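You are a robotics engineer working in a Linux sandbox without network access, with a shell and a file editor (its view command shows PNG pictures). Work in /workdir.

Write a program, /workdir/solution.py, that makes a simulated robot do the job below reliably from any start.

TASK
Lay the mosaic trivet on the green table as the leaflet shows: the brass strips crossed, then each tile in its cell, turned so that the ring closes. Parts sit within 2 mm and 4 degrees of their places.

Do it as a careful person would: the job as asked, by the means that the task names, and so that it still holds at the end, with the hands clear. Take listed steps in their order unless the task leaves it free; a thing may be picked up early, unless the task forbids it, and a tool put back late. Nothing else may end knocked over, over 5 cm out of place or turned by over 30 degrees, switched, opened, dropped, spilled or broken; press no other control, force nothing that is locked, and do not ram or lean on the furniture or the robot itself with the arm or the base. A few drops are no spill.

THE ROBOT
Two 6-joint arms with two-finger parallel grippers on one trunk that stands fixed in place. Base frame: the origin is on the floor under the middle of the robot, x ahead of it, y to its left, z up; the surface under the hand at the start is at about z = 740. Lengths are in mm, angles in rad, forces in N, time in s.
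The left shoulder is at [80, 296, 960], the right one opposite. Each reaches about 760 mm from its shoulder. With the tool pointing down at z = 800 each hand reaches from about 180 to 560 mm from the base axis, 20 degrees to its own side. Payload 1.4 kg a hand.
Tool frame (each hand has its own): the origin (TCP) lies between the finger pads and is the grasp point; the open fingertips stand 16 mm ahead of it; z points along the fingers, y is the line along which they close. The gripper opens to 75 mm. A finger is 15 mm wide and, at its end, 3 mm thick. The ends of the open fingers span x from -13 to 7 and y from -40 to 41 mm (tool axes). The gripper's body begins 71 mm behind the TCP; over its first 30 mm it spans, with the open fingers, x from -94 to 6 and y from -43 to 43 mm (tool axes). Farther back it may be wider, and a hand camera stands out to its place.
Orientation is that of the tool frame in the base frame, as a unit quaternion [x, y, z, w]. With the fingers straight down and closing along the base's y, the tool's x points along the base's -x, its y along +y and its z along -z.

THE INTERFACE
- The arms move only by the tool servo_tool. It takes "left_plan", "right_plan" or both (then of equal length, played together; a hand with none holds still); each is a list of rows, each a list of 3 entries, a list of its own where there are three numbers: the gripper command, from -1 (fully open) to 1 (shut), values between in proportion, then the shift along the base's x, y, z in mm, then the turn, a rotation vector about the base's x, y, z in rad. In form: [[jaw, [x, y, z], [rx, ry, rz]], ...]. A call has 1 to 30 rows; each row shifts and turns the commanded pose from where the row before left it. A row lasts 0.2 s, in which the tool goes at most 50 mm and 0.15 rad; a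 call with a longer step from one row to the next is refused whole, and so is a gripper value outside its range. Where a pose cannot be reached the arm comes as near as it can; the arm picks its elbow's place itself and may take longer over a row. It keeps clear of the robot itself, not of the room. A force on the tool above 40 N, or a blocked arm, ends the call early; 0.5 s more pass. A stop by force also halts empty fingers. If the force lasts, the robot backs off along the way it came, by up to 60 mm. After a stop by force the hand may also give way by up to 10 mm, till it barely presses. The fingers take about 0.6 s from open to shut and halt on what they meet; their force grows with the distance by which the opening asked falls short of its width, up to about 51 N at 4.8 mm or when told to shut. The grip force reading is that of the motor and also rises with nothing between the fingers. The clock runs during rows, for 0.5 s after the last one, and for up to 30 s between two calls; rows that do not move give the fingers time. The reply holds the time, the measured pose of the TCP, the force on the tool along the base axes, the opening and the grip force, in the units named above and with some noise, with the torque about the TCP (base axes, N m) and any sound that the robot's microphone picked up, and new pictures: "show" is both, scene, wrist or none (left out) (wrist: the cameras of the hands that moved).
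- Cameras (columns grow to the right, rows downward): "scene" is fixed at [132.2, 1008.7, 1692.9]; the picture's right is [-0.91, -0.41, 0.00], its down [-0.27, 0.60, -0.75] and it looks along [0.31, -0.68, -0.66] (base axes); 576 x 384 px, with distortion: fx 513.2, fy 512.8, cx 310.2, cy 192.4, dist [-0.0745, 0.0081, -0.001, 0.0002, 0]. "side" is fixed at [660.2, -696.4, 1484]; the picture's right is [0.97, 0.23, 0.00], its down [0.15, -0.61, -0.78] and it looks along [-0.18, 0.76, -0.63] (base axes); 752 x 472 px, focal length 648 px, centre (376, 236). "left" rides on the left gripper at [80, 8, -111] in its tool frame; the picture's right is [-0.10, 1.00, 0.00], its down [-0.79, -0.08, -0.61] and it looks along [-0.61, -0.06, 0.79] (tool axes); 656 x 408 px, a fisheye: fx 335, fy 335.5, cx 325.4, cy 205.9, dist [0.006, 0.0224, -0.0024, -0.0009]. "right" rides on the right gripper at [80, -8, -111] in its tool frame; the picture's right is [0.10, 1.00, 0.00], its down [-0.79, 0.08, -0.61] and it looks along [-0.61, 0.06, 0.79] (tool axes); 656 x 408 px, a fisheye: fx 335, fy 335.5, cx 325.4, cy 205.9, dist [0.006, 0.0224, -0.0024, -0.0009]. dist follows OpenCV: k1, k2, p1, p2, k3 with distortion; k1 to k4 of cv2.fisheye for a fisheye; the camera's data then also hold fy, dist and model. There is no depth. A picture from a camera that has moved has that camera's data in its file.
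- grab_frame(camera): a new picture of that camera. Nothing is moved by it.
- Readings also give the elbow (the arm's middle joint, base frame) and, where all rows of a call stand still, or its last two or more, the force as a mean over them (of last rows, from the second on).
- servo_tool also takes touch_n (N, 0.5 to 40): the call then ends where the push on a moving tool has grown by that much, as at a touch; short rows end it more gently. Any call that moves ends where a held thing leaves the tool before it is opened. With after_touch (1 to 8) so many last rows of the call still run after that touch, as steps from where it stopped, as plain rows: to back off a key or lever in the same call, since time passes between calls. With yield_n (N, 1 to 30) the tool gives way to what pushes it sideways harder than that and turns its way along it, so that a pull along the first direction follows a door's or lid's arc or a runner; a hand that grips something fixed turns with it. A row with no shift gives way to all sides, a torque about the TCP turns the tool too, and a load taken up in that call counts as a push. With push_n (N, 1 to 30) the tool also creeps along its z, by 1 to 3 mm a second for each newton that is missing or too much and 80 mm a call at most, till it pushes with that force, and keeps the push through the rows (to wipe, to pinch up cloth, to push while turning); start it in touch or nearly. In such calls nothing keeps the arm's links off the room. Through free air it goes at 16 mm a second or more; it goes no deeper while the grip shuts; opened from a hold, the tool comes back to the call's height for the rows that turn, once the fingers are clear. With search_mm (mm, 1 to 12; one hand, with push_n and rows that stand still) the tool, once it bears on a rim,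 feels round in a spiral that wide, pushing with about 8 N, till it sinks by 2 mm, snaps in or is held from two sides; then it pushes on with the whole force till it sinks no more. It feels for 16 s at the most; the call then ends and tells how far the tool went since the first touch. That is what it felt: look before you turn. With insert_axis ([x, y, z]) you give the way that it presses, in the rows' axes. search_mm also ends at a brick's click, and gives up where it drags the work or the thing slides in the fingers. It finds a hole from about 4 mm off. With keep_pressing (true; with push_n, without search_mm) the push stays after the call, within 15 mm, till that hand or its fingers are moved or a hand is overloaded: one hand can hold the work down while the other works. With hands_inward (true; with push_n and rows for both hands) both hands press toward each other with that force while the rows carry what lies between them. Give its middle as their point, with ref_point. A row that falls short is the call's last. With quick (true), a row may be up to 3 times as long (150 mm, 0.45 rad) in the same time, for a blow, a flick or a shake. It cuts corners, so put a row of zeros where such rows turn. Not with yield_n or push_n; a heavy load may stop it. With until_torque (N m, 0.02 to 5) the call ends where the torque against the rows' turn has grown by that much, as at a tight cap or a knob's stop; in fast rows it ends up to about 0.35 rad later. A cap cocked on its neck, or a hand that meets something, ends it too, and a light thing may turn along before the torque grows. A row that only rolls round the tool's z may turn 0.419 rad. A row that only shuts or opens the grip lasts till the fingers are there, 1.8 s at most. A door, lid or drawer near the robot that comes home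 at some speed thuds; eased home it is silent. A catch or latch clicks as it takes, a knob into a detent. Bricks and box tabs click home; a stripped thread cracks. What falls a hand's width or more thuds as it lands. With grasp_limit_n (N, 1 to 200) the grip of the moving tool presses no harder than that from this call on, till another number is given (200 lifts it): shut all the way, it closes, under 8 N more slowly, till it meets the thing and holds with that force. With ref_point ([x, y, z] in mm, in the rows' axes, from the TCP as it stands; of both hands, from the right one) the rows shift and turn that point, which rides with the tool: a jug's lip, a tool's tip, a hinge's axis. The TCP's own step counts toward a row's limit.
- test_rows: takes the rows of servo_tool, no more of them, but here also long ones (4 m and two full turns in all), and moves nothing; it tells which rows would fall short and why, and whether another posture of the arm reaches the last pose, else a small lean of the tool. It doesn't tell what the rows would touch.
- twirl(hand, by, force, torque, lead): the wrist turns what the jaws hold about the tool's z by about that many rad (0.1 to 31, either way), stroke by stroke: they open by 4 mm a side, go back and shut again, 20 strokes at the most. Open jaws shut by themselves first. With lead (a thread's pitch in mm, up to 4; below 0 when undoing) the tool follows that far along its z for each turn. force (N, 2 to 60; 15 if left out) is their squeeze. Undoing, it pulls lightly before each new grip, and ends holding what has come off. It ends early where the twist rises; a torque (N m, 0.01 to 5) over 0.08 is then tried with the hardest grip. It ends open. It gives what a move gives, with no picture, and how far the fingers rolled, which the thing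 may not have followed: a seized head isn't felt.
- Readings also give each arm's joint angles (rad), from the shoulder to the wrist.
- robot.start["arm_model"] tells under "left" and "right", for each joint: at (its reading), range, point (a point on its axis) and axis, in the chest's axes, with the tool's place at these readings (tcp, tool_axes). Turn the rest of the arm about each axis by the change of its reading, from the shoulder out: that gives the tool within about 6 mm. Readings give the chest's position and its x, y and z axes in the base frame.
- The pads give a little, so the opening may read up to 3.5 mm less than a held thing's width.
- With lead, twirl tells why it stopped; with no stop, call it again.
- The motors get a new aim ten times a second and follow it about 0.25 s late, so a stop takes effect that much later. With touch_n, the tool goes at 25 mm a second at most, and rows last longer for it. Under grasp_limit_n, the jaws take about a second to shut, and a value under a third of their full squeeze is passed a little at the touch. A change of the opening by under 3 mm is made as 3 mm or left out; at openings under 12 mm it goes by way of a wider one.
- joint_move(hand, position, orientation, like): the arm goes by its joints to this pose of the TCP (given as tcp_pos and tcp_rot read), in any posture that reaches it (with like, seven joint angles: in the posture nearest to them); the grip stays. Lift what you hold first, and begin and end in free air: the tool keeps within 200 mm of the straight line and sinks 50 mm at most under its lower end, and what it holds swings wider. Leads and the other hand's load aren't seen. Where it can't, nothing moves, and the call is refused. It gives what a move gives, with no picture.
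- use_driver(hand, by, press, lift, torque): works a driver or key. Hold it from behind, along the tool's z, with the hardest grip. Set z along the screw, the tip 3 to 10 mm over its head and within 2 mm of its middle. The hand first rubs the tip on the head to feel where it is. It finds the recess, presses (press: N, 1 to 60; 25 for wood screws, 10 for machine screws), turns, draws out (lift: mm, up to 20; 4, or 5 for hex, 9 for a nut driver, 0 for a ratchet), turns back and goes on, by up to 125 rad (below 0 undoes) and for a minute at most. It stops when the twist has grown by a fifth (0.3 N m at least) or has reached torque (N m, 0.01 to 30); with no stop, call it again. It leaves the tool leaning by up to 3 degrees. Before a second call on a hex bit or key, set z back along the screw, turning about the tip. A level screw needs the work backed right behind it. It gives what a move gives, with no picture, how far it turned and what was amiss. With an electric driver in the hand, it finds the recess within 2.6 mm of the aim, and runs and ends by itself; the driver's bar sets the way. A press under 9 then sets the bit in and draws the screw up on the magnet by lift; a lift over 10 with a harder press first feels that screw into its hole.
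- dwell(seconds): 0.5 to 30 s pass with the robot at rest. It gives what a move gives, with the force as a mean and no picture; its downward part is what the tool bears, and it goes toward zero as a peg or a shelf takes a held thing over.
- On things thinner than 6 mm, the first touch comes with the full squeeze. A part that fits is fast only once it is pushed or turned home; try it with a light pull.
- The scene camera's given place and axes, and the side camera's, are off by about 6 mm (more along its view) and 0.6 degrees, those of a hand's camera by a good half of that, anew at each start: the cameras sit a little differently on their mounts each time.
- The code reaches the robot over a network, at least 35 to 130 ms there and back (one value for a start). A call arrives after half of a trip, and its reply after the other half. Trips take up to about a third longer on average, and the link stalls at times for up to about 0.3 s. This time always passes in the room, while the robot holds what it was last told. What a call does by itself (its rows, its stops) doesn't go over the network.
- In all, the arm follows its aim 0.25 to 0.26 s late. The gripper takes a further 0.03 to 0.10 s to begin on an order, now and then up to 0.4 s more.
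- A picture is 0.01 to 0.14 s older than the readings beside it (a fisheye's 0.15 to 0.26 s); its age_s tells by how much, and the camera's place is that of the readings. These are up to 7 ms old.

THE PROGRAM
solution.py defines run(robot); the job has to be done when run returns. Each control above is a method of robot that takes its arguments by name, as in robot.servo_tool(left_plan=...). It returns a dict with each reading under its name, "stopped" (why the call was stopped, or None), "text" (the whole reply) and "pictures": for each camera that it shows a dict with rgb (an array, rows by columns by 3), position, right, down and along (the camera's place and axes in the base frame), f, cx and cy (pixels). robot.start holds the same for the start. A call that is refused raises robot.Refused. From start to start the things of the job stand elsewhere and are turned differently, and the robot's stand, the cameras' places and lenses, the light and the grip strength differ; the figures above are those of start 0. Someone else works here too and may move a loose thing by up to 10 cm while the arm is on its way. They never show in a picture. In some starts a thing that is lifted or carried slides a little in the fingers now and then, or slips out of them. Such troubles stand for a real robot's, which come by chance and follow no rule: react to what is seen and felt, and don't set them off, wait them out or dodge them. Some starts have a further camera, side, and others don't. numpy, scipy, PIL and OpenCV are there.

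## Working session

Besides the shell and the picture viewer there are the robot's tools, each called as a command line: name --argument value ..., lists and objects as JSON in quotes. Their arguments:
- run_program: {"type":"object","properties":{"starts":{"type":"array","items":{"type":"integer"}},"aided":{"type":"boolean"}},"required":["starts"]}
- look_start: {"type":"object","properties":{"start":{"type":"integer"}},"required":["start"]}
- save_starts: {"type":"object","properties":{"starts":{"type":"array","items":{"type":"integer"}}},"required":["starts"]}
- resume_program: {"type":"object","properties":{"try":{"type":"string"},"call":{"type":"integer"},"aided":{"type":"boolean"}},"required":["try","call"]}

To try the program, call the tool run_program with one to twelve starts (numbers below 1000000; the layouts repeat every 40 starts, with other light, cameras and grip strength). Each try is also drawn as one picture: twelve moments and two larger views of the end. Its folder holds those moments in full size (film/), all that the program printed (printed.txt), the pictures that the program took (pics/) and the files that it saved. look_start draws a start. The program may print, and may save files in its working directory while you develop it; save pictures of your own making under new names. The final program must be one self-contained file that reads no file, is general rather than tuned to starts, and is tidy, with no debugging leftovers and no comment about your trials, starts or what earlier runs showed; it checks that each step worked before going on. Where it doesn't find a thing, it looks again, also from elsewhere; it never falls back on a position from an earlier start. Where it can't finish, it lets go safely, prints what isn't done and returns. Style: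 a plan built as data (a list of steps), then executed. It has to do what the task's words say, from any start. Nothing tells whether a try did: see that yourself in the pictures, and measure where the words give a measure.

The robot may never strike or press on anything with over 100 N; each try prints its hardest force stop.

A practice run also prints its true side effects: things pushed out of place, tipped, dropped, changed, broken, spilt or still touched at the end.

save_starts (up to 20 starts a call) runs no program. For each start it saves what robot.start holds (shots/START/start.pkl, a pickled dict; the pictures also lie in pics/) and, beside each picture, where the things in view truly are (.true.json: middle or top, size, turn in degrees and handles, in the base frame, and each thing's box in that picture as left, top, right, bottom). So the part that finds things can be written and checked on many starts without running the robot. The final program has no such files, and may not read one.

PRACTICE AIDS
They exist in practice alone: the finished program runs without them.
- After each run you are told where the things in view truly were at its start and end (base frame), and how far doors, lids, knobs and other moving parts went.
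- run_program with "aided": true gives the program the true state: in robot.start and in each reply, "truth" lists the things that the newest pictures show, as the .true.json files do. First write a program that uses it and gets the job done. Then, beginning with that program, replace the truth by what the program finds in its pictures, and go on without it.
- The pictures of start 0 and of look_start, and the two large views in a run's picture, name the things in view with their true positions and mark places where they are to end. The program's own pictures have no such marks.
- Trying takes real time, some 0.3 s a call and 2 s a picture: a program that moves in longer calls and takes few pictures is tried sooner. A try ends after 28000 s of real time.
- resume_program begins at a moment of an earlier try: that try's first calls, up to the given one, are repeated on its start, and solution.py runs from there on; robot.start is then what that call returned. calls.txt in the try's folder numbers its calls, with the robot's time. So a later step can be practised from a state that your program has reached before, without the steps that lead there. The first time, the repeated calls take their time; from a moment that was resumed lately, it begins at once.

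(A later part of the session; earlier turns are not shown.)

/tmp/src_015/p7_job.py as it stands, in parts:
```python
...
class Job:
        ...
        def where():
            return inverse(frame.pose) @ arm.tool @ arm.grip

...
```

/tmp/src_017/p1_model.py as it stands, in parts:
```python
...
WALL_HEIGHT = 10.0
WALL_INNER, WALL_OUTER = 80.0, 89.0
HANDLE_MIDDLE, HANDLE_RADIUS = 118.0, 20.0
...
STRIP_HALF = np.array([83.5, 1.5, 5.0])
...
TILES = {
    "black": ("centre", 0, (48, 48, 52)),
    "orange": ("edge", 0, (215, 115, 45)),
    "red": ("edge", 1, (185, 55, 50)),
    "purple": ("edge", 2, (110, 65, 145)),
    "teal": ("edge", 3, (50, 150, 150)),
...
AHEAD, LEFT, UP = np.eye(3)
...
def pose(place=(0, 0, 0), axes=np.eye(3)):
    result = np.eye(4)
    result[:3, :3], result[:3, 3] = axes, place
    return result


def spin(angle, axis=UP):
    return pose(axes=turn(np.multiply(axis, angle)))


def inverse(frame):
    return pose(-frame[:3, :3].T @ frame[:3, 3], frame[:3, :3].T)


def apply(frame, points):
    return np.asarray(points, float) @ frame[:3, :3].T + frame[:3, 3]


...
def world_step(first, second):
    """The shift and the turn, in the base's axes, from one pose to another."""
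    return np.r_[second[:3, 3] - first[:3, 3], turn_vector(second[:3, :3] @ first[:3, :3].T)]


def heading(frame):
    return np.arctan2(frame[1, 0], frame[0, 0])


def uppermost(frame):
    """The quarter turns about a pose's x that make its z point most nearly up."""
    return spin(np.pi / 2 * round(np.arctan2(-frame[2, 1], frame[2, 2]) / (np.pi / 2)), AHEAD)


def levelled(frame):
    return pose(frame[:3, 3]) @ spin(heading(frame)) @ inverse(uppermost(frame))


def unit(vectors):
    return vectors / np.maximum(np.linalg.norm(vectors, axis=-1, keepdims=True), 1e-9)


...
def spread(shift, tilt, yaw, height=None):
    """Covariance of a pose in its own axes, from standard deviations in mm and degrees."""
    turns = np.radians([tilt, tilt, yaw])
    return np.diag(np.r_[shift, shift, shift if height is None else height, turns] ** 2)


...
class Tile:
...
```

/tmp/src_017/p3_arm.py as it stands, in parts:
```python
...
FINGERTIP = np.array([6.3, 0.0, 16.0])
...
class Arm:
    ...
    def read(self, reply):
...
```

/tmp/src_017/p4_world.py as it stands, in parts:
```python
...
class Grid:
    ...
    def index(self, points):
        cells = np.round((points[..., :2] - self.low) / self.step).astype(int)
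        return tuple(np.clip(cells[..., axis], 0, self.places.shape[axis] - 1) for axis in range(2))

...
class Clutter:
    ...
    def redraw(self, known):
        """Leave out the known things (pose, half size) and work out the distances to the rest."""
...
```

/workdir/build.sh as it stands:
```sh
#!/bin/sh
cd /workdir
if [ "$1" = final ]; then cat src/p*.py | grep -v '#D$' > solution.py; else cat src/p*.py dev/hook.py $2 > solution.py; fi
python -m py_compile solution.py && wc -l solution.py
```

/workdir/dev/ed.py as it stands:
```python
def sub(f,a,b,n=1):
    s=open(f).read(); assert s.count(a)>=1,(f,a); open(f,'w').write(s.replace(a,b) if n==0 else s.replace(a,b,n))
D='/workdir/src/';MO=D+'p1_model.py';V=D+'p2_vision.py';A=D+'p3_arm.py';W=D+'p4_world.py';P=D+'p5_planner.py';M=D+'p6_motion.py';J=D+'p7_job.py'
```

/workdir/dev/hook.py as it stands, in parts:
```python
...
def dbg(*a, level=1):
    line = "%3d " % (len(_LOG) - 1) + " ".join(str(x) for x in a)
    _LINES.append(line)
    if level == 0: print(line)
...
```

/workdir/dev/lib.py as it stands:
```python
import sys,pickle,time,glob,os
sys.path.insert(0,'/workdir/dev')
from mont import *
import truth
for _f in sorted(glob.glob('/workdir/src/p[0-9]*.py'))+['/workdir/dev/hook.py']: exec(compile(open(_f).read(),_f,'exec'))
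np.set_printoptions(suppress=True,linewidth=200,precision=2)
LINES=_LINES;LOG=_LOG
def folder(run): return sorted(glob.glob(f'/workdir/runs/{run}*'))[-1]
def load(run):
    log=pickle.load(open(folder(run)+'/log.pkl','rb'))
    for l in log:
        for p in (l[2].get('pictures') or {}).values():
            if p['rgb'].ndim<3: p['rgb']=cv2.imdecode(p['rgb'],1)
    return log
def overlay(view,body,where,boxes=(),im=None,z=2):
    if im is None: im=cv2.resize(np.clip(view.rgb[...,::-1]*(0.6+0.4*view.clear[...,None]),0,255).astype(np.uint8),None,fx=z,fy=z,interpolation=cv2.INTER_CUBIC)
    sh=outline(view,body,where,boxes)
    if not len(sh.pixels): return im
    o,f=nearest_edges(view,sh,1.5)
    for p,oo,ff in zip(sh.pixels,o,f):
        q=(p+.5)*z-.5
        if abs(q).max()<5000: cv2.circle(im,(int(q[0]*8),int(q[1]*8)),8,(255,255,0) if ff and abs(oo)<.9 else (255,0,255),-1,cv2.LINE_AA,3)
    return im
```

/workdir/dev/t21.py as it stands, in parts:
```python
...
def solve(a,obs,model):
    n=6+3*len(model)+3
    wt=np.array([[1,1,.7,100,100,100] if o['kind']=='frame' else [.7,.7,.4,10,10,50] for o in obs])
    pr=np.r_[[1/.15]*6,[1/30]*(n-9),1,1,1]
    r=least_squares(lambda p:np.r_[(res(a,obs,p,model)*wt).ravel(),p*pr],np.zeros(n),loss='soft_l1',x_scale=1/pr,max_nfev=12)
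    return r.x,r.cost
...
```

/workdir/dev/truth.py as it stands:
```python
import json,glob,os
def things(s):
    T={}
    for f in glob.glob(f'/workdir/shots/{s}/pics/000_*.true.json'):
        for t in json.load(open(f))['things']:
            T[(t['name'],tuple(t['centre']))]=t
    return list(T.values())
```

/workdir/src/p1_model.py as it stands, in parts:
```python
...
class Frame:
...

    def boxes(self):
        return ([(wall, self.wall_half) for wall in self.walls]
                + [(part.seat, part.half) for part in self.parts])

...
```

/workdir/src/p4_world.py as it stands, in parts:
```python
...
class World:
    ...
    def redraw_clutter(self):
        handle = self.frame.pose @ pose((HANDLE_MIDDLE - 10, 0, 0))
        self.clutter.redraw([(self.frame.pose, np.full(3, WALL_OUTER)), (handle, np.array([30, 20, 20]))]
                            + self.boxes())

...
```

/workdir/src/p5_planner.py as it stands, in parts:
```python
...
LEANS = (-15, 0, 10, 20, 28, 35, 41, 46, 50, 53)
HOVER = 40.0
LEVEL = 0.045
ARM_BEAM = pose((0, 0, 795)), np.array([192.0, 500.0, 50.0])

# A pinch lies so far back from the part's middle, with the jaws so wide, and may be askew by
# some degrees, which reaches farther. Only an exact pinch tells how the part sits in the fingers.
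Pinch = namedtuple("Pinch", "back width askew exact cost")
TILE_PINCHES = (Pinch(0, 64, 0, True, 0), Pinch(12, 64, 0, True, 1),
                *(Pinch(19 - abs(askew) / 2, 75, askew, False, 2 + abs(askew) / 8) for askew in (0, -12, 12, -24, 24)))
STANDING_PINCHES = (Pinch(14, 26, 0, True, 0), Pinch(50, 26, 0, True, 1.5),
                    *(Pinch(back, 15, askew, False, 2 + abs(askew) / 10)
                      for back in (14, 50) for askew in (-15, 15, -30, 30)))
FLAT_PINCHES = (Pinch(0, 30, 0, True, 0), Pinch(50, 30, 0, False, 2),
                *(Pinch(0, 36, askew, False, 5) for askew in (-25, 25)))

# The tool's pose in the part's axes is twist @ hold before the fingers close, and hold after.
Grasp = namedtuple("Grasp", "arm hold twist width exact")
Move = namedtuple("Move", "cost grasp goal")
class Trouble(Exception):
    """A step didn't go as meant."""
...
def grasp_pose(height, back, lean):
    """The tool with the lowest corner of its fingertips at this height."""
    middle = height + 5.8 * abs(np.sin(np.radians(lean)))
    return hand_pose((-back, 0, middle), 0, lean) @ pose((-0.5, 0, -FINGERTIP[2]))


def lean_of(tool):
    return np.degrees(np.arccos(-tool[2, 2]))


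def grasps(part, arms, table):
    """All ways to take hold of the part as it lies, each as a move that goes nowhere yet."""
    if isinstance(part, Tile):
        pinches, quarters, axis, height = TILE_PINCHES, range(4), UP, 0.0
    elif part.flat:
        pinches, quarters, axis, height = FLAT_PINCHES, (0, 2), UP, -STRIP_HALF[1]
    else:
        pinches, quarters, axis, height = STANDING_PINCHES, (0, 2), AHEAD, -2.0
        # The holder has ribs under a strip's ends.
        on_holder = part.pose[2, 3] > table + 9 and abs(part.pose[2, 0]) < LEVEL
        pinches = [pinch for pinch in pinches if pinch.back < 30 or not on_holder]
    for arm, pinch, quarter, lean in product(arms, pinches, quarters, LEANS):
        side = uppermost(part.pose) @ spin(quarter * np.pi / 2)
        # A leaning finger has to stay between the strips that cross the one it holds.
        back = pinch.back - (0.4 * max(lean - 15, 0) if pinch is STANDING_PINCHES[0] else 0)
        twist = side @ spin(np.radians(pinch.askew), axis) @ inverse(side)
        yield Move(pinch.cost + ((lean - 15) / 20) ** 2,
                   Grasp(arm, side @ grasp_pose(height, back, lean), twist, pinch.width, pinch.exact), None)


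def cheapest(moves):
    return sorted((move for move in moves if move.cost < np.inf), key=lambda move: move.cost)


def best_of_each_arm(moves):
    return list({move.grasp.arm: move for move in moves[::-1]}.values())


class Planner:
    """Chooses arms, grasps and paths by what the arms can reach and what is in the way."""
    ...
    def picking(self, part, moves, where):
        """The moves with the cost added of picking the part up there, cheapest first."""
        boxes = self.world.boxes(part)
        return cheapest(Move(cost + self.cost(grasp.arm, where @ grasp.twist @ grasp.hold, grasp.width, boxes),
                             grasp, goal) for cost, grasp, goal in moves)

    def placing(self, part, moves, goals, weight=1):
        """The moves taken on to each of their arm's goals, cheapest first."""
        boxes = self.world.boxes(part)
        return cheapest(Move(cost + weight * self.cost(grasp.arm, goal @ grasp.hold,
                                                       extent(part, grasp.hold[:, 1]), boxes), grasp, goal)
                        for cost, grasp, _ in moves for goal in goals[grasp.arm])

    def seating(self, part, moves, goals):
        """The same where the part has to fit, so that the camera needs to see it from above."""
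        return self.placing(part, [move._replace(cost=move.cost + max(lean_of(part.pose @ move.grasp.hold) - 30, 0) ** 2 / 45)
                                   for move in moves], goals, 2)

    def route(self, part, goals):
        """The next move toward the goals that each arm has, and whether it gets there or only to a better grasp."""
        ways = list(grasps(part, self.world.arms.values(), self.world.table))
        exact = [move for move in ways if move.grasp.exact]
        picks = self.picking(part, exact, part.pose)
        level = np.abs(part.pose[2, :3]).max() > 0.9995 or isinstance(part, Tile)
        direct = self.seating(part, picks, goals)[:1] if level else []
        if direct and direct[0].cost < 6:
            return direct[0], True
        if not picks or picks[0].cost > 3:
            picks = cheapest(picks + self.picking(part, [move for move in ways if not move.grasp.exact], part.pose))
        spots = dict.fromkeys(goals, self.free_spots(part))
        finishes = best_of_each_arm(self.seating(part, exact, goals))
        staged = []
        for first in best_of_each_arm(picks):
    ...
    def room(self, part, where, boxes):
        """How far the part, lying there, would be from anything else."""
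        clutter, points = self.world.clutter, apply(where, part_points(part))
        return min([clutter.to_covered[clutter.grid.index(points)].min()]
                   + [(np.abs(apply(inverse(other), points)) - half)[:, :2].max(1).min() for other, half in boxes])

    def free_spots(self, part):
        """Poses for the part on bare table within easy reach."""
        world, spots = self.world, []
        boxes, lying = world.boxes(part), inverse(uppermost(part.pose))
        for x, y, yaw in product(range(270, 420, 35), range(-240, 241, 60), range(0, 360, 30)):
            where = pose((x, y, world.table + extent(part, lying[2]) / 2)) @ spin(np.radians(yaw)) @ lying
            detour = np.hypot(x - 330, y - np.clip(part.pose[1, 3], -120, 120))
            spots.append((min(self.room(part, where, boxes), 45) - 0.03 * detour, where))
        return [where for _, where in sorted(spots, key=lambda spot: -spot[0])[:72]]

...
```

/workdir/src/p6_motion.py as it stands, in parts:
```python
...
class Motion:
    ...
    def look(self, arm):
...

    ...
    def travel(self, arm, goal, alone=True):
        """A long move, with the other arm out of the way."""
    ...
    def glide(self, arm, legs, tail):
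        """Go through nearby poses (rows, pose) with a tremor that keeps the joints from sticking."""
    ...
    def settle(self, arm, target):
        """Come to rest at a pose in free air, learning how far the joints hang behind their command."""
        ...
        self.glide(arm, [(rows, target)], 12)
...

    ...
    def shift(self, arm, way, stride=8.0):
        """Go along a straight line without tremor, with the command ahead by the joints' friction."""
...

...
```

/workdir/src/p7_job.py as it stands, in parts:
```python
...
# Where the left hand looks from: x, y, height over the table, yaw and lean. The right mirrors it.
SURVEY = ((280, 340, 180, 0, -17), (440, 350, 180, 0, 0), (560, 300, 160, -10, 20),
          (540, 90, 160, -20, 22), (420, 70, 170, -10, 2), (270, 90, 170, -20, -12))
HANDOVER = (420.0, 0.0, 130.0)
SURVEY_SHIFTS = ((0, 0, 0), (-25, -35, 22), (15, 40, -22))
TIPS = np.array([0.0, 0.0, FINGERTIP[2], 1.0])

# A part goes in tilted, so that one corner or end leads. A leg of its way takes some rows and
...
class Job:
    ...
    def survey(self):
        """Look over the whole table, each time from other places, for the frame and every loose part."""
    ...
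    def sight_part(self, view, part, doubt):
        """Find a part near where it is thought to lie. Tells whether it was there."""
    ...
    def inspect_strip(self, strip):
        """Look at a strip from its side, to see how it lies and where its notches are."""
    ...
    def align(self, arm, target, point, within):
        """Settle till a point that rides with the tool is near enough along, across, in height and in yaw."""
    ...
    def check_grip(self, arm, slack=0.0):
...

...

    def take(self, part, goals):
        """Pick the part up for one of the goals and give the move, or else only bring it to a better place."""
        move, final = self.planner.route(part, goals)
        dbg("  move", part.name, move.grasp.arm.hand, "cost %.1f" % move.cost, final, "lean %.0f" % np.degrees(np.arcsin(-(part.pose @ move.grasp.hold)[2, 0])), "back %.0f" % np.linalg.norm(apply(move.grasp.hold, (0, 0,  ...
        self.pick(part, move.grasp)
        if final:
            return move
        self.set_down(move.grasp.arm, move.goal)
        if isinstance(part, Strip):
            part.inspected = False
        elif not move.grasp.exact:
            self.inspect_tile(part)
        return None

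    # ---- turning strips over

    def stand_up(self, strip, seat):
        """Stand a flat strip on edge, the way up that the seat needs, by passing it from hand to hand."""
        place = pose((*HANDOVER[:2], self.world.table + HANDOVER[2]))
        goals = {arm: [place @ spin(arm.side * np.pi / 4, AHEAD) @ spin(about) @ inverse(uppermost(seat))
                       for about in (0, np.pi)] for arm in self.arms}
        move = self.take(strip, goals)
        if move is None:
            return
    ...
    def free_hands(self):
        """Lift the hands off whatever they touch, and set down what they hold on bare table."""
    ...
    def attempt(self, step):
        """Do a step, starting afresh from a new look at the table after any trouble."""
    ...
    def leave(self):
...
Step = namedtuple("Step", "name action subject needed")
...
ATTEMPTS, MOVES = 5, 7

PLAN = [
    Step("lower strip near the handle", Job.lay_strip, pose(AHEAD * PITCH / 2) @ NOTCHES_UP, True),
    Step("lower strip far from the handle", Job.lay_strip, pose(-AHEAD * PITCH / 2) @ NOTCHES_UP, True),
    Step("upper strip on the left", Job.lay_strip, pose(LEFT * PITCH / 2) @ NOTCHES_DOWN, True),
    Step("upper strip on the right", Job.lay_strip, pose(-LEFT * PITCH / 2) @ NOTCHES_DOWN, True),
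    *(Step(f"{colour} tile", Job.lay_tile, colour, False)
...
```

```bash
cd /workdir; cp -r src /tmp/src_022; PYTHONPATH=dev python - <<'E'
from ed import *
sub(J,'''SURVEY = ((280, 340, 180, 0, -17), (440, 350, 180, 0, 0), (560, 300, 160, -10, 20),
          (540, 90, 160, -20, 22), (420, 70, 170, -10, 2), (270, 90, 170, -20, -12))''',
'''SURVEY = ((300, 200, 160, -5, 7), (490, 320, 170, -60, 0), (560, 330, 170, 60, 20), (530, 240, 160, 57, 12),
          (540, 240, 170, 25, 12), (540, 90, 160, -20, 22), (420, 70, 170, -10, 2), (270, 90, 170, -20, -12))''')
# planner
sub(P,'''
# The tool's pose in the part's axes''','''RAKE_PINCHES = (Pinch(68, 26, 0, True, 0),)

# The tool's pose in the part's axes''')
sub(P,'''def grasps(part, arms, table):
    """All ways to take hold of the part as it lies, each as a move that goes nowhere yet."""
    if isinstance(part, Tile):
        pinches, quarters, axis, height = TILE_PINCHES, range(4), UP, 0.0
    elif part.flat:
        pinches, quarters, axis, height = FLAT_PINCHES, (0, 2), UP, -STRIP_HALF[1]
    else:
        pinches, quarters, axis, height = STANDING_PINCHES, (0, 2), AHEAD, -2.0
        # The holder has ribs under a strip's ends.
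        on_holder = part.pose[2, 3] > table + 9 and abs(part.pose[2, 0]) < LEVEL
        pinches = [pinch for pinch in pinches if pinch.back < 30 or not on_holder]
    for arm, pinch, quarter, lean in product(arms, pinches, quarters, LEANS):''','''def grasps(part, arms, only=None):
    """The ways to take hold of the part as it lies, each as a move that goes nowhere yet."""
    if isinstance(part, Tile):
        pinches, quarters, axis, height = TILE_PINCHES, range(4), UP, 0.0
    elif part.flat:
        pinches, quarters, axis, height = FLAT_PINCHES, (0, 2), UP, -STRIP_HALF[1]
    else:
        pinches, quarters, axis, height = STANDING_PINCHES, (0, 2), AHEAD, -2.0
    for arm, pinch, quarter, lean in product(arms, only or pinches, quarters, LEANS):''')
sub(P,'''def cheapest(moves):''','''def rake_pose(tile, way):
    """A strip that slopes down over the tile's far edge, from where it can draw the tile along the way."""
    out = -unit(way)
    edge = tile.pose[:3, 3] + out * tile.half[0] / np.abs(out @ tile.pose[:3, :2]).max() + UP * tile.half[2]
    return (pose(edge) @ spin(np.arctan2(out[1], out[0])) @ spin(np.radians(22), LEFT)
            @ pose((16 - STRIP_HALF[0], 0, STRIP_HALF[2])))


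def cheapest(moves):''')
sub(P,'''        boxes = self.world.boxes(part)
        return cheapest(Move(cost + self.cost(grasp.arm, where @ grasp.twist''','''        boxes = self.world.boxes(part)
        if isinstance(part, Strip) and not part.flat and where[2, 3] > self.world.table + 9 and abs(where[2, 0]) < LEVEL:
            # The holder has ribs under a strip's ends.
            moves = [move for move in moves if abs((move.grasp.hold @ TIPS)[0]) < 30]
        return cheapest(Move(cost + self.cost(grasp.arm, where @ grasp.twist''')
sub(P,'''        return self.placing(part, [move._replace(cost=move.cost + max(lean_of(part.pose @ move.grasp.hold) - 30, 0) ** 2 / 45)
                                   for move in moves], goals, 2)

    def route(self, part, goals):
        """The next move toward the goals that each arm has, and whether it gets there or only to a better grasp."""
        ways = list(grasps(part, self.world.arms.values(), self.world.table))
        exact = [move for move in ways if move.grasp.exact]
        picks = self.picking(part, exact, part.pose)
        level = np.abs(part.pose[2, :3]).max() > 0.9995 or isinstance(part, Tile)
        direct = self.seating(part, picks, goals)[:1] if level else []
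        if direct and direct[0].cost < 6:
            return direct[0], True
        if not picks or picks[0].cost > 3:
            picks = cheapest(picks + self.picking(part, [move for move in ways if not move.grasp.exact], part.pose))
        spots = dict.fromkeys(goals, self.free_spots(part))
        finishes = best_of_each_arm(self.seating(part, exact, goals))
''','''        return cheapest(Move(cost + max(lean_of(goal @ grasp.hold) - 30, 0) ** 2 / 45, grasp, goal)
                        for cost, grasp, goal in self.placing(part, moves, goals, 2))

    def route(self, part, goals, pinches=None):
        """The next move toward the goals that each arm has, and whether it gets there or only to a better grasp."""
        arms = self.world.arms.values()
        exact = [move for move in grasps(part, goals, pinches) if move.grasp.exact]
        level = np.abs(part.pose[2, :3]).max() > 0.9995 or isinstance(part, Tile)
        direct = self.seating(part, self.picking(part, exact, part.pose), goals)[:1] if level else []
        if direct and direct[0].cost < 6:
            return direct[0], True
        picks = self.picking(part, grasps(part, arms), part.pose)
        spots = dict.fromkeys(arms, self.free_spots(part))
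        finishes = best_of_each_arm(self.seating(part, exact, goals))
''')
sub(P,'''    def free_spots(self, part):''','''    def pull(self, tile):
        """The arm and the shift with which a tile that lies too far out is best drawn in, if that helps."""
        frame, pulls, nearest = self.world.frame, [], np.inf
        fixed = [(frame.pose @ wall, frame.wall_half) for wall in frame.walls] + [frame.handle()]
        least = min(self.room(tile, tile.pose, fixed) - 6, 10)
        for arm in self.world.arms.values():
            inward = (arm.pivots[0] - tile.pose[:3, 3]) * (1, 1, 0)
            distance = max(np.linalg.norm(inward), np.linalg.norm(inward[:2] + arm.errors[6:8]))
            run = next((run for run in range(0, 80, 10)
                        if self.room(tile, pose(unit(inward) * (run + 10)) @ tile.pose, fixed) < least), 80)
            nearest = min(nearest, distance)
            pulls.append((distance - run + 2 * max(distance - 700, 0), arm, unit(inward) * run))
        distance, arm, way = min(pulls, key=lambda pull: pull[0])
        return (arm, way) if nearest > EASY_REACH and distance < nearest - 22 else None

    def free_spots(self, part):''')
sub(P,'LEVEL = 0.045\n','LEVEL = 0.045\nEASY_REACH = 655.0\nTIPS = np.array([0.0, 0.0, FINGERTIP[2], 1.0])\n')
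sub(J,'TIPS = np.array([0.0, 0.0, FINGERTIP[2], 1.0])\n','')
sub(MO,'''    def boxes(self):
        return ([(wall''','''    def handle(self):
        return self.pose @ pose((HANDLE_MIDDLE - 10, 0, 0)), np.array([HANDLE_RADIUS + 10, HANDLE_RADIUS, WALL_HEIGHT])

    def boxes(self):
        return ([(wall''')
sub(W,'''        handle = self.frame.pose @ pose((HANDLE_MIDDLE - 10, 0, 0))
        self.clutter.redraw([(self.frame.pose, np.full(3, WALL_OUTER)), (handle, np.array([30, 20, 20]))]
                            + self.boxes())''','''        self.clutter.redraw([(self.frame.pose, np.full(3, WALL_OUTER)), self.frame.handle()] + self.boxes())''')
sub(J,'''    def take(self, part, goals):''','''    def take(self, part, goals, pinches=None):''')
sub(J,'self.planner.route(part, goals)','self.planner.route(part, goals, pinches)')
sub(J,'''    # ---- turning strips over
''','''    # ---- drawing far tiles in

    def rake(self, arm, tile, way):
        """Press the strip in the hand lightly on the tile's far edge and draw the tile along the way."""
        def tool(lift):
            return pose(UP * lift) @ rake_pose(tile, way) @ turned

        tip = np.r_[STRIP_HALF[0] * np.sign(apply(inverse(arm.grip), (0, 0, 0))[0]) * -1, 0, 0, 1]
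        turned = spin(np.pi * (tip[0] < 0)) @ spin(np.pi * (arm.grip[2, 2] > 0), AHEAD)
        turned = (spin(np.pi * (tip[0] < 0)) @ spin(np.pi * (arm.grip[2, 2] > 0), AHEAD)) @ inverse(arm.grip)
        self.motion.travel(arm, tool(85))
        self.motion.settle(arm, tool(85))
        self.check_grip(arm)
        if not self.sight_part(self.motion.look(arm), tile, spread(12, 2, 6, 4)):
            raise Trouble(f"the {tile.name} isn't where it was")
        self.motion.settle(arm, tool(16))
        self.align(arm, tool(16), arm.grip @ tip, (5, 3, 5, 3))
        self.motion.look(arm)  #D
        self.motion.glide(arm, [(7, tool(-15))], 3)  #D
        dbg("    pressed", world_step(tool(0), arm.tool)[:3].round(1))  #D
        self.motion.look(arm)  #D
        self.motion.glide(arm, [(7, tool(-15)), (14, pose(way) @ tool(-15))], 3)
        dbg("    pulled", world_step(tool(0), arm.tool)[:3].round(1))  #D
        self.motion.look(arm)  #D
        self.motion.shift(arm, UP * 70)

    def gather_tiles(self, _):
        """See that every tile is found, and rake in those that lie too far out for the fingers."""
        for _ in range(MOVES):
            tiles = [tile for tile in self.world.tiles.values() if tile.pose is not None]
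            tile, pull = next(((tile, pull) for tile in tiles if (pull := self.planner.pull(tile))), (None, None))
            if tile is None:
                break
            arm, way = pull
            dbg("  pull", tile.name, arm.hand, way.round())  #D
            strips = sorted(self.world.strips, key=lambda strip: (strip.flat, -arm.side * strip.pose[1, 3]))
            if not strips or strips[0].flat:
                raise Trouble("no standing strip was found")
            strip = strips[0]
            if not strip.inspected:
                self.inspect_strip(strip)
            goals = [rake_pose(tile, way) @ spin(about) @ inverse(uppermost(strip.pose)) for about in (0, np.pi)]
            if self.take(strip, {arm: goals}, RAKE_PINCHES):
                self.rake(arm, tile, way)
                self.free_hands()
                self.survey()
        if len(tiles) < len(TILES):
            raise Trouble("a tile wasn't found")

    # ---- turning strips over
''')
sub(J,'''PLAN = [
''','''PLAN = [
    Step("all tiles within reach", Job.gather_tiles, None, False),
''')
E
cat > dev/t33.py <<'E'
from lib import *
for n in sys.argv[1:]:
    W=pickle.load(open(f'/tmp/w{n}.pkl','rb'));P=Planner(W)
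    for c,t in W.tiles.items():
        pull=t.pose is not None and P.pull(t)
        if not pull: continue
        arm,way=pull;print(n,c,t.pose[:3,3],arm.hand,way)
        for s in sorted(W.strips,key=lambda s:-arm.side*s.pose[1,3])[:2]:
            s.pose=levelled(s.pose)
            goals={arm:[rake_pose(t,way)@spin(a)@inverse(uppermost(s.pose)) for a in (0,np.pi)]}
            old=s.pose
            for k in range(3):
                t0=time.time()
                try: m,f=P.route(s,goals,RAKE_PINCHES)
                except Trouble as e: print('   ',e);break
                g=m.grasp
                print('   ',s.pose[:3,3].round(),g.arm.hand,'%.1f'%m.cost,f,'lean %.0f'%lean_of(s.pose@g.hold),'to',m.goal[:3,3].round(),'yaw %.0f'%np.degrees(heading(m.goal)),'joints',g.arm.solve(s.pose@g.hold)[0].round(2),g.arm.solve(m.goal@g.hold)[0].round(2),'%.0fs'%(time.time()-t0))
                if f: break
                s.pose=m.goal
            s.pose=old
E
cd dev; python t33.py 6 15 26 7 0 2 3 13
```

```text
6 orange [765.17 237.84 760.02] left [-79.69   7.05   0.  ]
    the brass strip is out of reach
    the brass strip is out of reach
6 red [ 715.57 -358.68  746.26] right [-79.68   7.15   0.  ]
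    [ 493. -306.  746.] right 20.8 True lean 46 to [ 681. -356.  783.] yaw -5 joints [ 0.01  0.43  2.66 -0.79  1.61  0.04] [-0.09  0.99  0.98  0.71  1.58  0.02] 3s
    [ 494. -268.  745.] right 20.8 True lean 46 to [ 681. -356.  783.] yaw -5 joints [ 0.15  0.44  2.65 -0.77  1.72  0.15] [-0.09  0.99  0.98  0.71  1.58  0.02] 3s
15 orange [763.46 190.68 745.14] left [-79.05  12.3    0.  ]
    the brass strip is out of reach
    the brass strip is out of reach
15 purple [683.31  43.45 745.42] left [-73.97  30.46   0.  ]
    the brass strip is out of reach
    [ 524. -222.  753.] right 12.7 False lean 20 to [ 340. -180.  745.] yaw 90 joints [0.17 0.74 1.69 0.32 1.57 0.02] [ 0.31  0.39  2.32  0.27  1.25 -1.17] 2s
    [ 340. -180.  745.] left 6.5 True lean 53 to [655.  55. 782.] yaw 158 joints [ 0.8   0.79  1.94 -0.3   0.98 -0.54] [ 0.39  1.05  0.93  0.67  1.58 -0.01] 3s
26 teal [753.62 280.03 745.81] left [-79.97   2.29   0.  ]
    the brass strip is out of reach
    the brass strip is out of reach
7 blue [ 720.92 -268.39  744.86] right [-79.91  -3.81   0.  ]
    [ 497. -419.  743.] right 2.7 True lean 46 to [ 685. -270.  781.] yaw 3 joints [-0.39  0.5   2.53 -0.68  1.35 -0.19] [0.05 1.02 0.94 0.74 1.6  0.06] 0s
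    the brass strip is out of reach
7 yellow [ 711.89 -190.7   745.81] right [-78.9  -13.22   0.  ]
    [ 497. -419.  743.] right 2.7 True lean 46 to [ 677. -197.  782.] yaw 10 joints [-0.39  0.5   2.53 -0.68  1.35 -0.19] [0.17 1.01 0.95 0.74 1.6  0.06] 0s
    the brass strip is out of reach
0 yellow [678.15 -23.73 746.11] right [-36.53 -16.3    0.  ]
    [ 513. -124.  743.] right 21.8 True lean 53 to [650. -36. 783.] yaw 24 joints [ 0.59  0.61  2.4  -0.71  2.03  0.39] [ 0.42  1.    1.02  0.57  1.54 -0.02] 2s
    [509. -96. 752.] right 11.0 False lean 10 to [305.  60. 745.] yaw 90 joints [0.42 1.   1.18 0.78 1.62 0.39] [ 0.97  0.8   1.6   0.58  1.45 -0.61] 2s
    [305.  60. 745.] right 4.9 True lean 50 to [650. -36. 783.] yaw 24 joints [ 0.63  0.53  2.43 -0.45  0.88 -0.74] [ 0.42  1.07  0.87  0.7   1.54 -0.02] 0s
2 black [668.56  27.31 744.96] left [-54.75  24.55   0.  ]
    [276. -67. 745.] left 3.0 True lean 46 to [636.  42. 781.] yaw 156 joints [ 0.67  0.55  2.25 -0.08  0.84 -1.  ] [0.42 1.01 0.95 0.7  1.57 0.06] 0s
    [ 484. -222.  745.] left 21.2 True lean 46 to [636.  42. 781.] yaw -24 joints [1.11 1.26 0.82 0.46 2.2  0.84] [0.42 1.01 0.95 0.7  1.57 0.06] 3s
3 yellow [663.3  -12.25 747.01] right [-54.16 -25.82   0.  ]
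    [ 337. -194.  747.] left 38.2 False lean 10 to [270.  60. 745.] yaw -90 joints [1.06 1.41 0.4  1.18 1.73 1.04] [ 0.85  0.48  2.2   0.34  1.47 -0.67] 3s
    [270.  60. 745.] left 11.7 False lean 10 to [340. 120. 745.] yaw -60 joints [ 0.85  0.48  2.2   0.34  1.47 -0.67] [ 0.57  0.51  2.14  0.34  1.51 -0.43] 3s
    [340. 120. 745.] right 7.8 False lean 20 to [270. 180. 745.] yaw -90 joints [ 0.9   1.11  1.01  0.98  1.27 -1.2 ] [ 1.1   1.05  1.15  0.72  1.43 -0.47] 3s
    [ 339. -156.  744.] left 37.1 False lean 20 to [270.  60. 745.] yaw -90 joints [1.07 1.12 0.97 0.85 1.88 1.02] [ 0.78  0.4   2.34  0.16  1.34 -0.71] 3s
    [270.  60. 745.] left 11.7 False lean 10 to [340. 120. 745.] yaw -60 joints [ 0.85  0.48  2.2   0.34  1.47 -0.67] [ 0.57  0.51  2.14  0.34  1.51 -0.43] 3s
    [340. 120. 745.] right 7.8 False lean 20 to [270. 180. 745.] yaw -90 joints [ 0.9   1.11  1.01  0.98  1.27 -1.2 ] [ 1.1   1.05  1.15  0.72  1.43 -0.47] 4s
```

```bash
cd /workdir; PYTHONPATH=dev python - <<'E'
from ed import *
sub(P,'''def best_of_each_arm(moves):
    return list({move.grasp.arm: move for move in moves[::-1]}.values())
''','''def unlike(moves, count):
    """The cheapest moves that differ in the arm or in the side from which it takes the part."""
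    return cheapest({(move.grasp.arm, *move.grasp.hold[:3, 1].round()): move for move in moves[::-1]}.values())[:count]
''')
sub(P,'''        picks = self.picking(part, grasps(part, arms), part.pose)
        spots = dict.fromkeys(arms, self.free_spots(part))
        finishes = best_of_each_arm(self.seating(part, exact, goals))
        staged = []
        for first in best_of_each_arm(picks):
            for stop in self.placing(part, [first], spots)[:12]:
                staged += [stop._replace(cost=stop.cost + second.cost + 2)
                           for second in self.picking(part, finishes, stop.goal)]
''','''        firsts = unlike(self.picking(part, grasps(part, arms), part.pose), 3)
        finishes = unlike(self.seating(part, exact, goals), 3)
        staged = []
        for spot in self.free_spots(part):
            stops = self.placing(part, firsts, dict.fromkeys(arms, [spot]))
            seconds = stops and self.picking(part, finishes, spot)
            if seconds:
                staged.append(stops[0]._replace(cost=stops[0].cost + seconds[0].cost + 2))
''')
sub(P,'EASY_REACH = 655.0','EASY_REACH = 675.0')
sub(P,'2 * max(distance - 700, 0)','2 * max(distance - 720, 0)')
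E
cd dev; python -c "
from lib import *
W=pickle.load(open('/tmp/w0.pkl','rb'));print(W.arms['left'].pivots)"; python t33.py 6 15 26 7 0 2 3 13
```

```text
[[  59.76  300.19  919.1 ]
 [  79.46  296.58  960.  ]
 [ 101.36  292.48 1223.1 ]
 [ 348.65  247.13 1202.3 ]
 [ 387.95  239.92 1128.6 ]
 [ 349.35  246.83 1093.  ]]
6 orange [765.17 237.84 760.02] left [-79.69   7.05   0.  ]
    the brass strip is out of reach
    the brass strip is out of reach
15 orange [763.46 190.68 745.14] left [-79.05  12.3    0.  ]
    the brass strip is out of reach
    the brass strip is out of reach
15 purple [683.31  43.45 745.42] left [-73.97  30.46   0.  ]
    [348. -49. 753.] right 18.0 False lean 10 to [ 340. -180.  745.] yaw -90 joints [ 0.73  0.64  1.84  0.62  1.41 -1.54] [ 0.41  0.43  2.26  0.33  1.43 -1.08] 3s
    [ 340. -180.  745.] left 6.5 True lean 53 to [655.  55. 782.] yaw -22 joints [ 0.8   0.79  1.94 -0.3   0.98 -0.54] [ 0.39  1.05  0.93  0.67  1.58 -0.01] 3s
    [ 524. -222.  753.] right 12.7 False lean 20 to [ 340. -180.  745.] yaw 90 joints [0.17 0.74 1.69 0.32 1.57 0.02] [ 0.31  0.39  2.32  0.27  1.25 -1.17] 3s
    [ 340. -180.  745.] left 6.5 True lean 53 to [655.  55. 782.] yaw 158 joints [ 0.8   0.79  1.94 -0.3   0.98 -0.54] [ 0.39  1.05  0.93  0.67  1.58 -0.01] 3s
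26 teal [753.62 280.03 745.81] left [-79.97   2.29   0.  ]
    the brass strip is out of reach
    the brass strip is out of reach
0 yellow [678.15 -23.73 746.11] right [-36.53 -16.3    0.  ]
    [ 513. -124.  743.] right 21.8 True lean 53 to [650. -36. 783.] yaw 24 joints [ 0.59  0.61  2.4  -0.71  2.03  0.39] [ 0.42  1.    1.02  0.57  1.54 -0.02] 3s
    [509. -96. 752.] right 11.0 False lean 10 to [305.  60. 745.] yaw 90 joints [0.42 1.   1.18 0.78 1.62 0.39] [ 0.97  0.8   1.6   0.58  1.45 -0.61] 3s
    [305.  60. 745.] right 4.9 True lean 50 to [650. -36. 783.] yaw 24 joints [ 0.63  0.53  2.43 -0.45  0.88 -0.74] [ 0.42  1.07  0.87  0.7   1.54 -0.02] 0s
3 yellow [663.3  -12.25 747.01] right [-54.16 -25.82   0.  ]
    [ 337. -194.  747.] right 33.1 False lean 10 to [410. -60. 745.] yaw -30 joints [0.36 0.46 2.22 0.38 1.66 0.4 ] [0.59 0.86 1.5  0.79 1.75 1.08] 4s
    [410. -60. 745.] right 12.5 True lean 53 to [633. -27. 783.] yaw 25 joints [1.02 0.81 1.79 0.58 2.52 1.49] [ 0.44  1.06  0.9   0.72  1.59 -0.03] 3s
    [ 339. -156.  744.] right 32.9 False lean 10 to [410. -60. 745.] yaw -30 joints [0.46 0.52 2.14 0.42 1.68 0.51] [0.59 0.86 1.5  0.79 1.75 1.08] 3s
    [410. -60. 745.] right 12.5 True lean 53 to [633. -27. 783.] yaw 25 joints [1.02 0.81 1.79 0.58 2.52 1.49] [ 0.44  1.06  0.9   0.72  1.59 -0.03] 4s
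```

```bash
cd /workdir/dev; cat > t34.py <<'E'
from lib import *
W=pickle.load(open('/tmp/w0.pkl','rb'));arm=W.arms['left'];arm.errors*=0
def reach(slope,lean0,back,elbow):
    t=Tile('red');lo,hi=560,800
    for _ in range(9):
        d=(lo+hi)/2;t.pose=pose((80+d,296,746.5))
        edge=t.pose[:3,3]+(25,0,6.5)
        g=pose(edge)@spin(np.radians(slope),LEFT)@pose((16-83.5,0,5))@grasp_pose(-2,back,lean0)
        j,m=arm.solve(g)
        lo,hi=(d,hi) if m<1 and j[2]>elbow else (lo,d)
    return round(lo)
for lean0 in (41,46,50,53):
    print(lean0,[(s,reach(s,lean0,70,.55),reach(s,lean0,70,.4)) for s in (0,8,12,16,20,24)])
E
python t34.py
```

```text
41 [(0, 756, 761), (8, 719, 723), (12, 698, 702), (16, 675, 680), (20, 651, 656), (24, 627, 632)]
46 [(0, 776, 780), (8, 740, 745), (12, 720, 725), (16, 698, 702), (20, 674, 679), (24, 650, 655)]
50 [(0, 790, 794), (8, 756, 761), (12, 737, 741), (16, 716, 720), (20, 693, 697), (24, 668, 673)]
53 [(0, 800, 800), (8, 769, 773), (12, 749, 754), (16, 729, 733), (20, 706, 711), (24, 682, 687)]
```

```bash
cd /workdir; PYTHONPATH=dev python - <<'E'
from ed import *
import re
s=open(P).read()
a=s.index('def rake_pose(');b=s.index('def cheapest(')
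s=s[:a]+'''def distance_from(arm, place):
    """How far out the arm has to reach for a place. An arm that falls short does so the more when it is stretched."""
    way = (place - arm.pivots[0])[:2]
    return max(np.linalg.norm(way), np.linalg.norm(way - 1.5 * arm.errors[6:8]))


def rake_pose(arm, tile, way):
    """A strip that slopes down over the tile's far edge, as steeply as the arm's reach allows."""
    out = -unit(way)
    edge = tile.pose[:3, 3] + out * tile.half[0] / np.abs(out @ tile.pose[:3, :2]).max() + UP * tile.half[2]
    slope = np.clip((820 - distance_from(arm, edge)) / 4.5, 12, 20)
    return (pose(edge) @ spin(np.arctan2(out[1], out[0])) @ spin(np.radians(slope), LEFT)
            @ pose((18 - STRIP_HALF[0], 0, STRIP_HALF[2])))


'''+s[b:]
open(P,'w').write(s)
sub(P,'''            inward = (arm.pivots[0] - tile.pose[:3, 3]) * (1, 1, 0)
            distance = max(np.linalg.norm(inward), np.linalg.norm(inward[:2] + arm.errors[6:8]))
            run = next((run for run in range(0, 80, 10)
                        if self.room(tile, pose(unit(inward) * (run + 10)) @ tile.pose, fixed) < least), 80)
''','''            inward = unit((arm.pivots[0] - tile.pose[:3, 3]) * (1, 1, 0))
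            distance = distance_from(arm, tile.pose[:3, 3])
            run = next((run for run in range(0, 80, 10)
                        if self.room(tile, pose(inward * (run + 10)) @ tile.pose, fixed) < least), 80)
''')
sub(P,'2 * max(distance - 720, 0), arm, unit(inward) * run))','2 * max(distance - 735, 0), arm, inward * run))')
sub(P,'EASY_REACH = 675.0','EASY_REACH = 690.0')
s=open(J).read()
a=s.index('    def rake(self');b=s.index('        self.motion.travel(arm, tool(85))')
s=s[:a]+'''    def rake(self, arm, tile, way, turned):
        """Press the strip in the hand lightly on the tile's far edge and draw the tile along the way."""
        def tool(lift):
            return pose(UP * lift) @ rake_pose(arm, tile, way) @ turned @ inverse(arm.grip)

        tip = inverse(turned) @ (STRIP_HALF[0], 0, 0, 1)
'''+s[b:]
open(J,'w').write(s)
sub(J,'''            goals = [rake_pose(tile, way) @ spin(about) @ inverse(uppermost(strip.pose)) for about in (0, np.pi)]
            if self.take(strip, {arm: goals}, RAKE_PINCHES):
                self.rake(arm, tile, way)
''','''            goal = rake_pose(arm, tile, way)
            move = self.take(strip, {arm: [goal @ spin(about) @ inverse(uppermost(strip.pose)) for about in (0, np.pi)]},
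                             RAKE_PINCHES)
            if move:
                self.rake(arm, tile, way, inverse(goal) @ move.goal)
''')
E
sed -i 's/rake_pose(t,way)/rake_pose(arm,t,way)/; s/print(n,c,t.pose\[:3,3\],arm.hand,way)/print(n,c,t.pose[:3,3],arm.hand,way,"slope %.0f"%np.degrees(-rake_pose(arm,t,way)[2,0]))/' dev/t33.py; cd dev; python t33.py 6 15 26 7 0 2 3 13
```

```text
6 orange [765.17 237.84 760.02] left [-79.69   7.05   0.  ] slope 17
    [ 477. -160.  748.] left 5.2 True lean 53 to [739. 240. 791.] yaw -5 joints [1.1  1.01 1.43 0.04 2.29 0.68] [ 0.1   1.05  0.94  0.5   1.57 -0.04] 0s
    [ 492. -230.  744.] right 25.9 False lean 10 to [ 270. -180.  745.] yaw 90 joints [0.17 0.79 1.62 0.52 1.61 0.22] [ 0.53  0.26  2.55  0.21  1.43 -1.03] 4s
    [ 270. -180.  745.] left 5.8 True lean 53 to [739. 240. 791.] yaw 175 joints [ 0.97  0.68  2.22 -0.62  1.1  -0.44] [ 0.1   1.05  0.94  0.5   1.57 -0.04] 0s
15 orange [763.46 190.68 745.14] left [-79.05  12.3    0.  ] slope 14
    [348. -49. 753.] right 19.6 False lean 10 to [ 340. -180.  745.] yaw -90 joints [ 0.73  0.64  1.84  0.62  1.41 -1.54] [ 0.41  0.43  2.26  0.33  1.43 -1.08] 3s
    [ 340. -180.  745.] left 8.2 True lean 50 to [729. 196. 773.] yaw -9 joints [ 0.81  0.78  1.9  -0.21  1.02 -0.56] [ 0.16  1.14  0.85  0.57  1.58 -0.  ] 4s
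    [ 524. -222.  753.] right 14.4 False lean 20 to [ 340. -180.  745.] yaw 90 joints [0.17 0.74 1.69 0.32 1.57 0.02] [ 0.31  0.39  2.32  0.27  1.25 -1.17] 3s
    [ 340. -180.  745.] left 8.2 True lean 50 to [729. 196. 773.] yaw 171 joints [ 0.81  0.78  1.9  -0.21  1.02 -0.56] [ 0.16  1.14  0.85  0.57  1.58 -0.  ] 4s
15 purple [683.31  43.45 745.42] left [-73.97  30.46   0.  ] slope 20
    [348. -49. 753.] right 17.7 False lean 10 to [ 340. -180.  745.] yaw -90 joints [ 0.73  0.64  1.84  0.62  1.41 -1.54] [ 0.41  0.43  2.26  0.33  1.43 -1.08] 3s
    [ 340. -180.  745.] left 5.5 True lean 50 to [656.  55. 779.] yaw -22 joints [ 0.81  0.78  1.9  -0.21  1.02 -0.56] [ 0.39  1.08  0.89  0.69  1.58 -0.01] 0s
    [ 524. -222.  753.] right 12.5 False lean 20 to [ 340. -180.  745.] yaw 90 joints [0.17 0.74 1.69 0.32 1.57 0.02] [ 0.31  0.39  2.32  0.27  1.25 -1.17] 3s
    [ 340. -180.  745.] left 5.5 True lean 50 to [656.  55. 779.] yaw 158 joints [ 0.81  0.78  1.9  -0.21  1.02 -0.56] [ 0.39  1.08  0.89  0.69  1.58 -0.01] 0s
26 teal [753.62 280.03 745.81] left [-79.97   2.29   0.  ] slope 14
    [258. -73. 745.] left 6.3 True lean 50 to [717. 281. 773.] yaw 178 joints [ 0.64  0.59  2.22  0.06  0.78 -1.05] [0.04 1.1  0.94 0.58 1.59 0.02] 4s
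    [ 484. -190.  746.] left 23.3 True lean 50 to [717. 281. 773.] yaw -2 joints [1.08 1.32 0.76 0.65 2.33 0.89] [0.04 1.1  0.94 0.58 1.59 0.02] 3s
7 teal [714.12 -35.09 745.18] left [-62.3   31.92   0.  ] slope 12
    [ 502. -210.  750.] right 9.4 False lean 10 to [ 270. -180.  745.] yaw 90 joints [0.21 0.83 1.52 0.6  1.62 0.2 ] [ 0.54  0.27  2.52  0.24  1.45 -0.98] 3s
    [ 270. -180.  745.] left 6.4 True lean 50 to [684. -20. 771.] yaw 153 joints [ 0.96  0.67  2.18 -0.5   1.1  -0.44] [ 0.47  1.18  0.81  0.49  1.56 -0.02] 3s
    [ 455. -334.  752.] right 15.1 False lean 20 to [ 305. -240.  745.] yaw 90 joints [-0.09  0.54  2.06  0.17  1.57 -0.02] [ 0.12  0.29  2.49  0.3   1.25 -1.39] 2s
    [ 305. -240.  745.] left 6.4 True lean 50 to [684. -20. 771.] yaw 153 joints [ 0.98  0.82  1.83 -0.31  1.11 -0.43] [ 0.47  1.18  0.81  0.49  1.56 -0.02] 3s
```

```bash
cd /workdir; cat > dev/ex12.py <<'E'
def _run(robot):
    job=Job(robot); dbg("STEP",PLAN[0].name); print(job.attempt(PLAN[0])); job.leave()
E
./build.sh dev dev/ex12.py
```

```text
2023 solution.py
```

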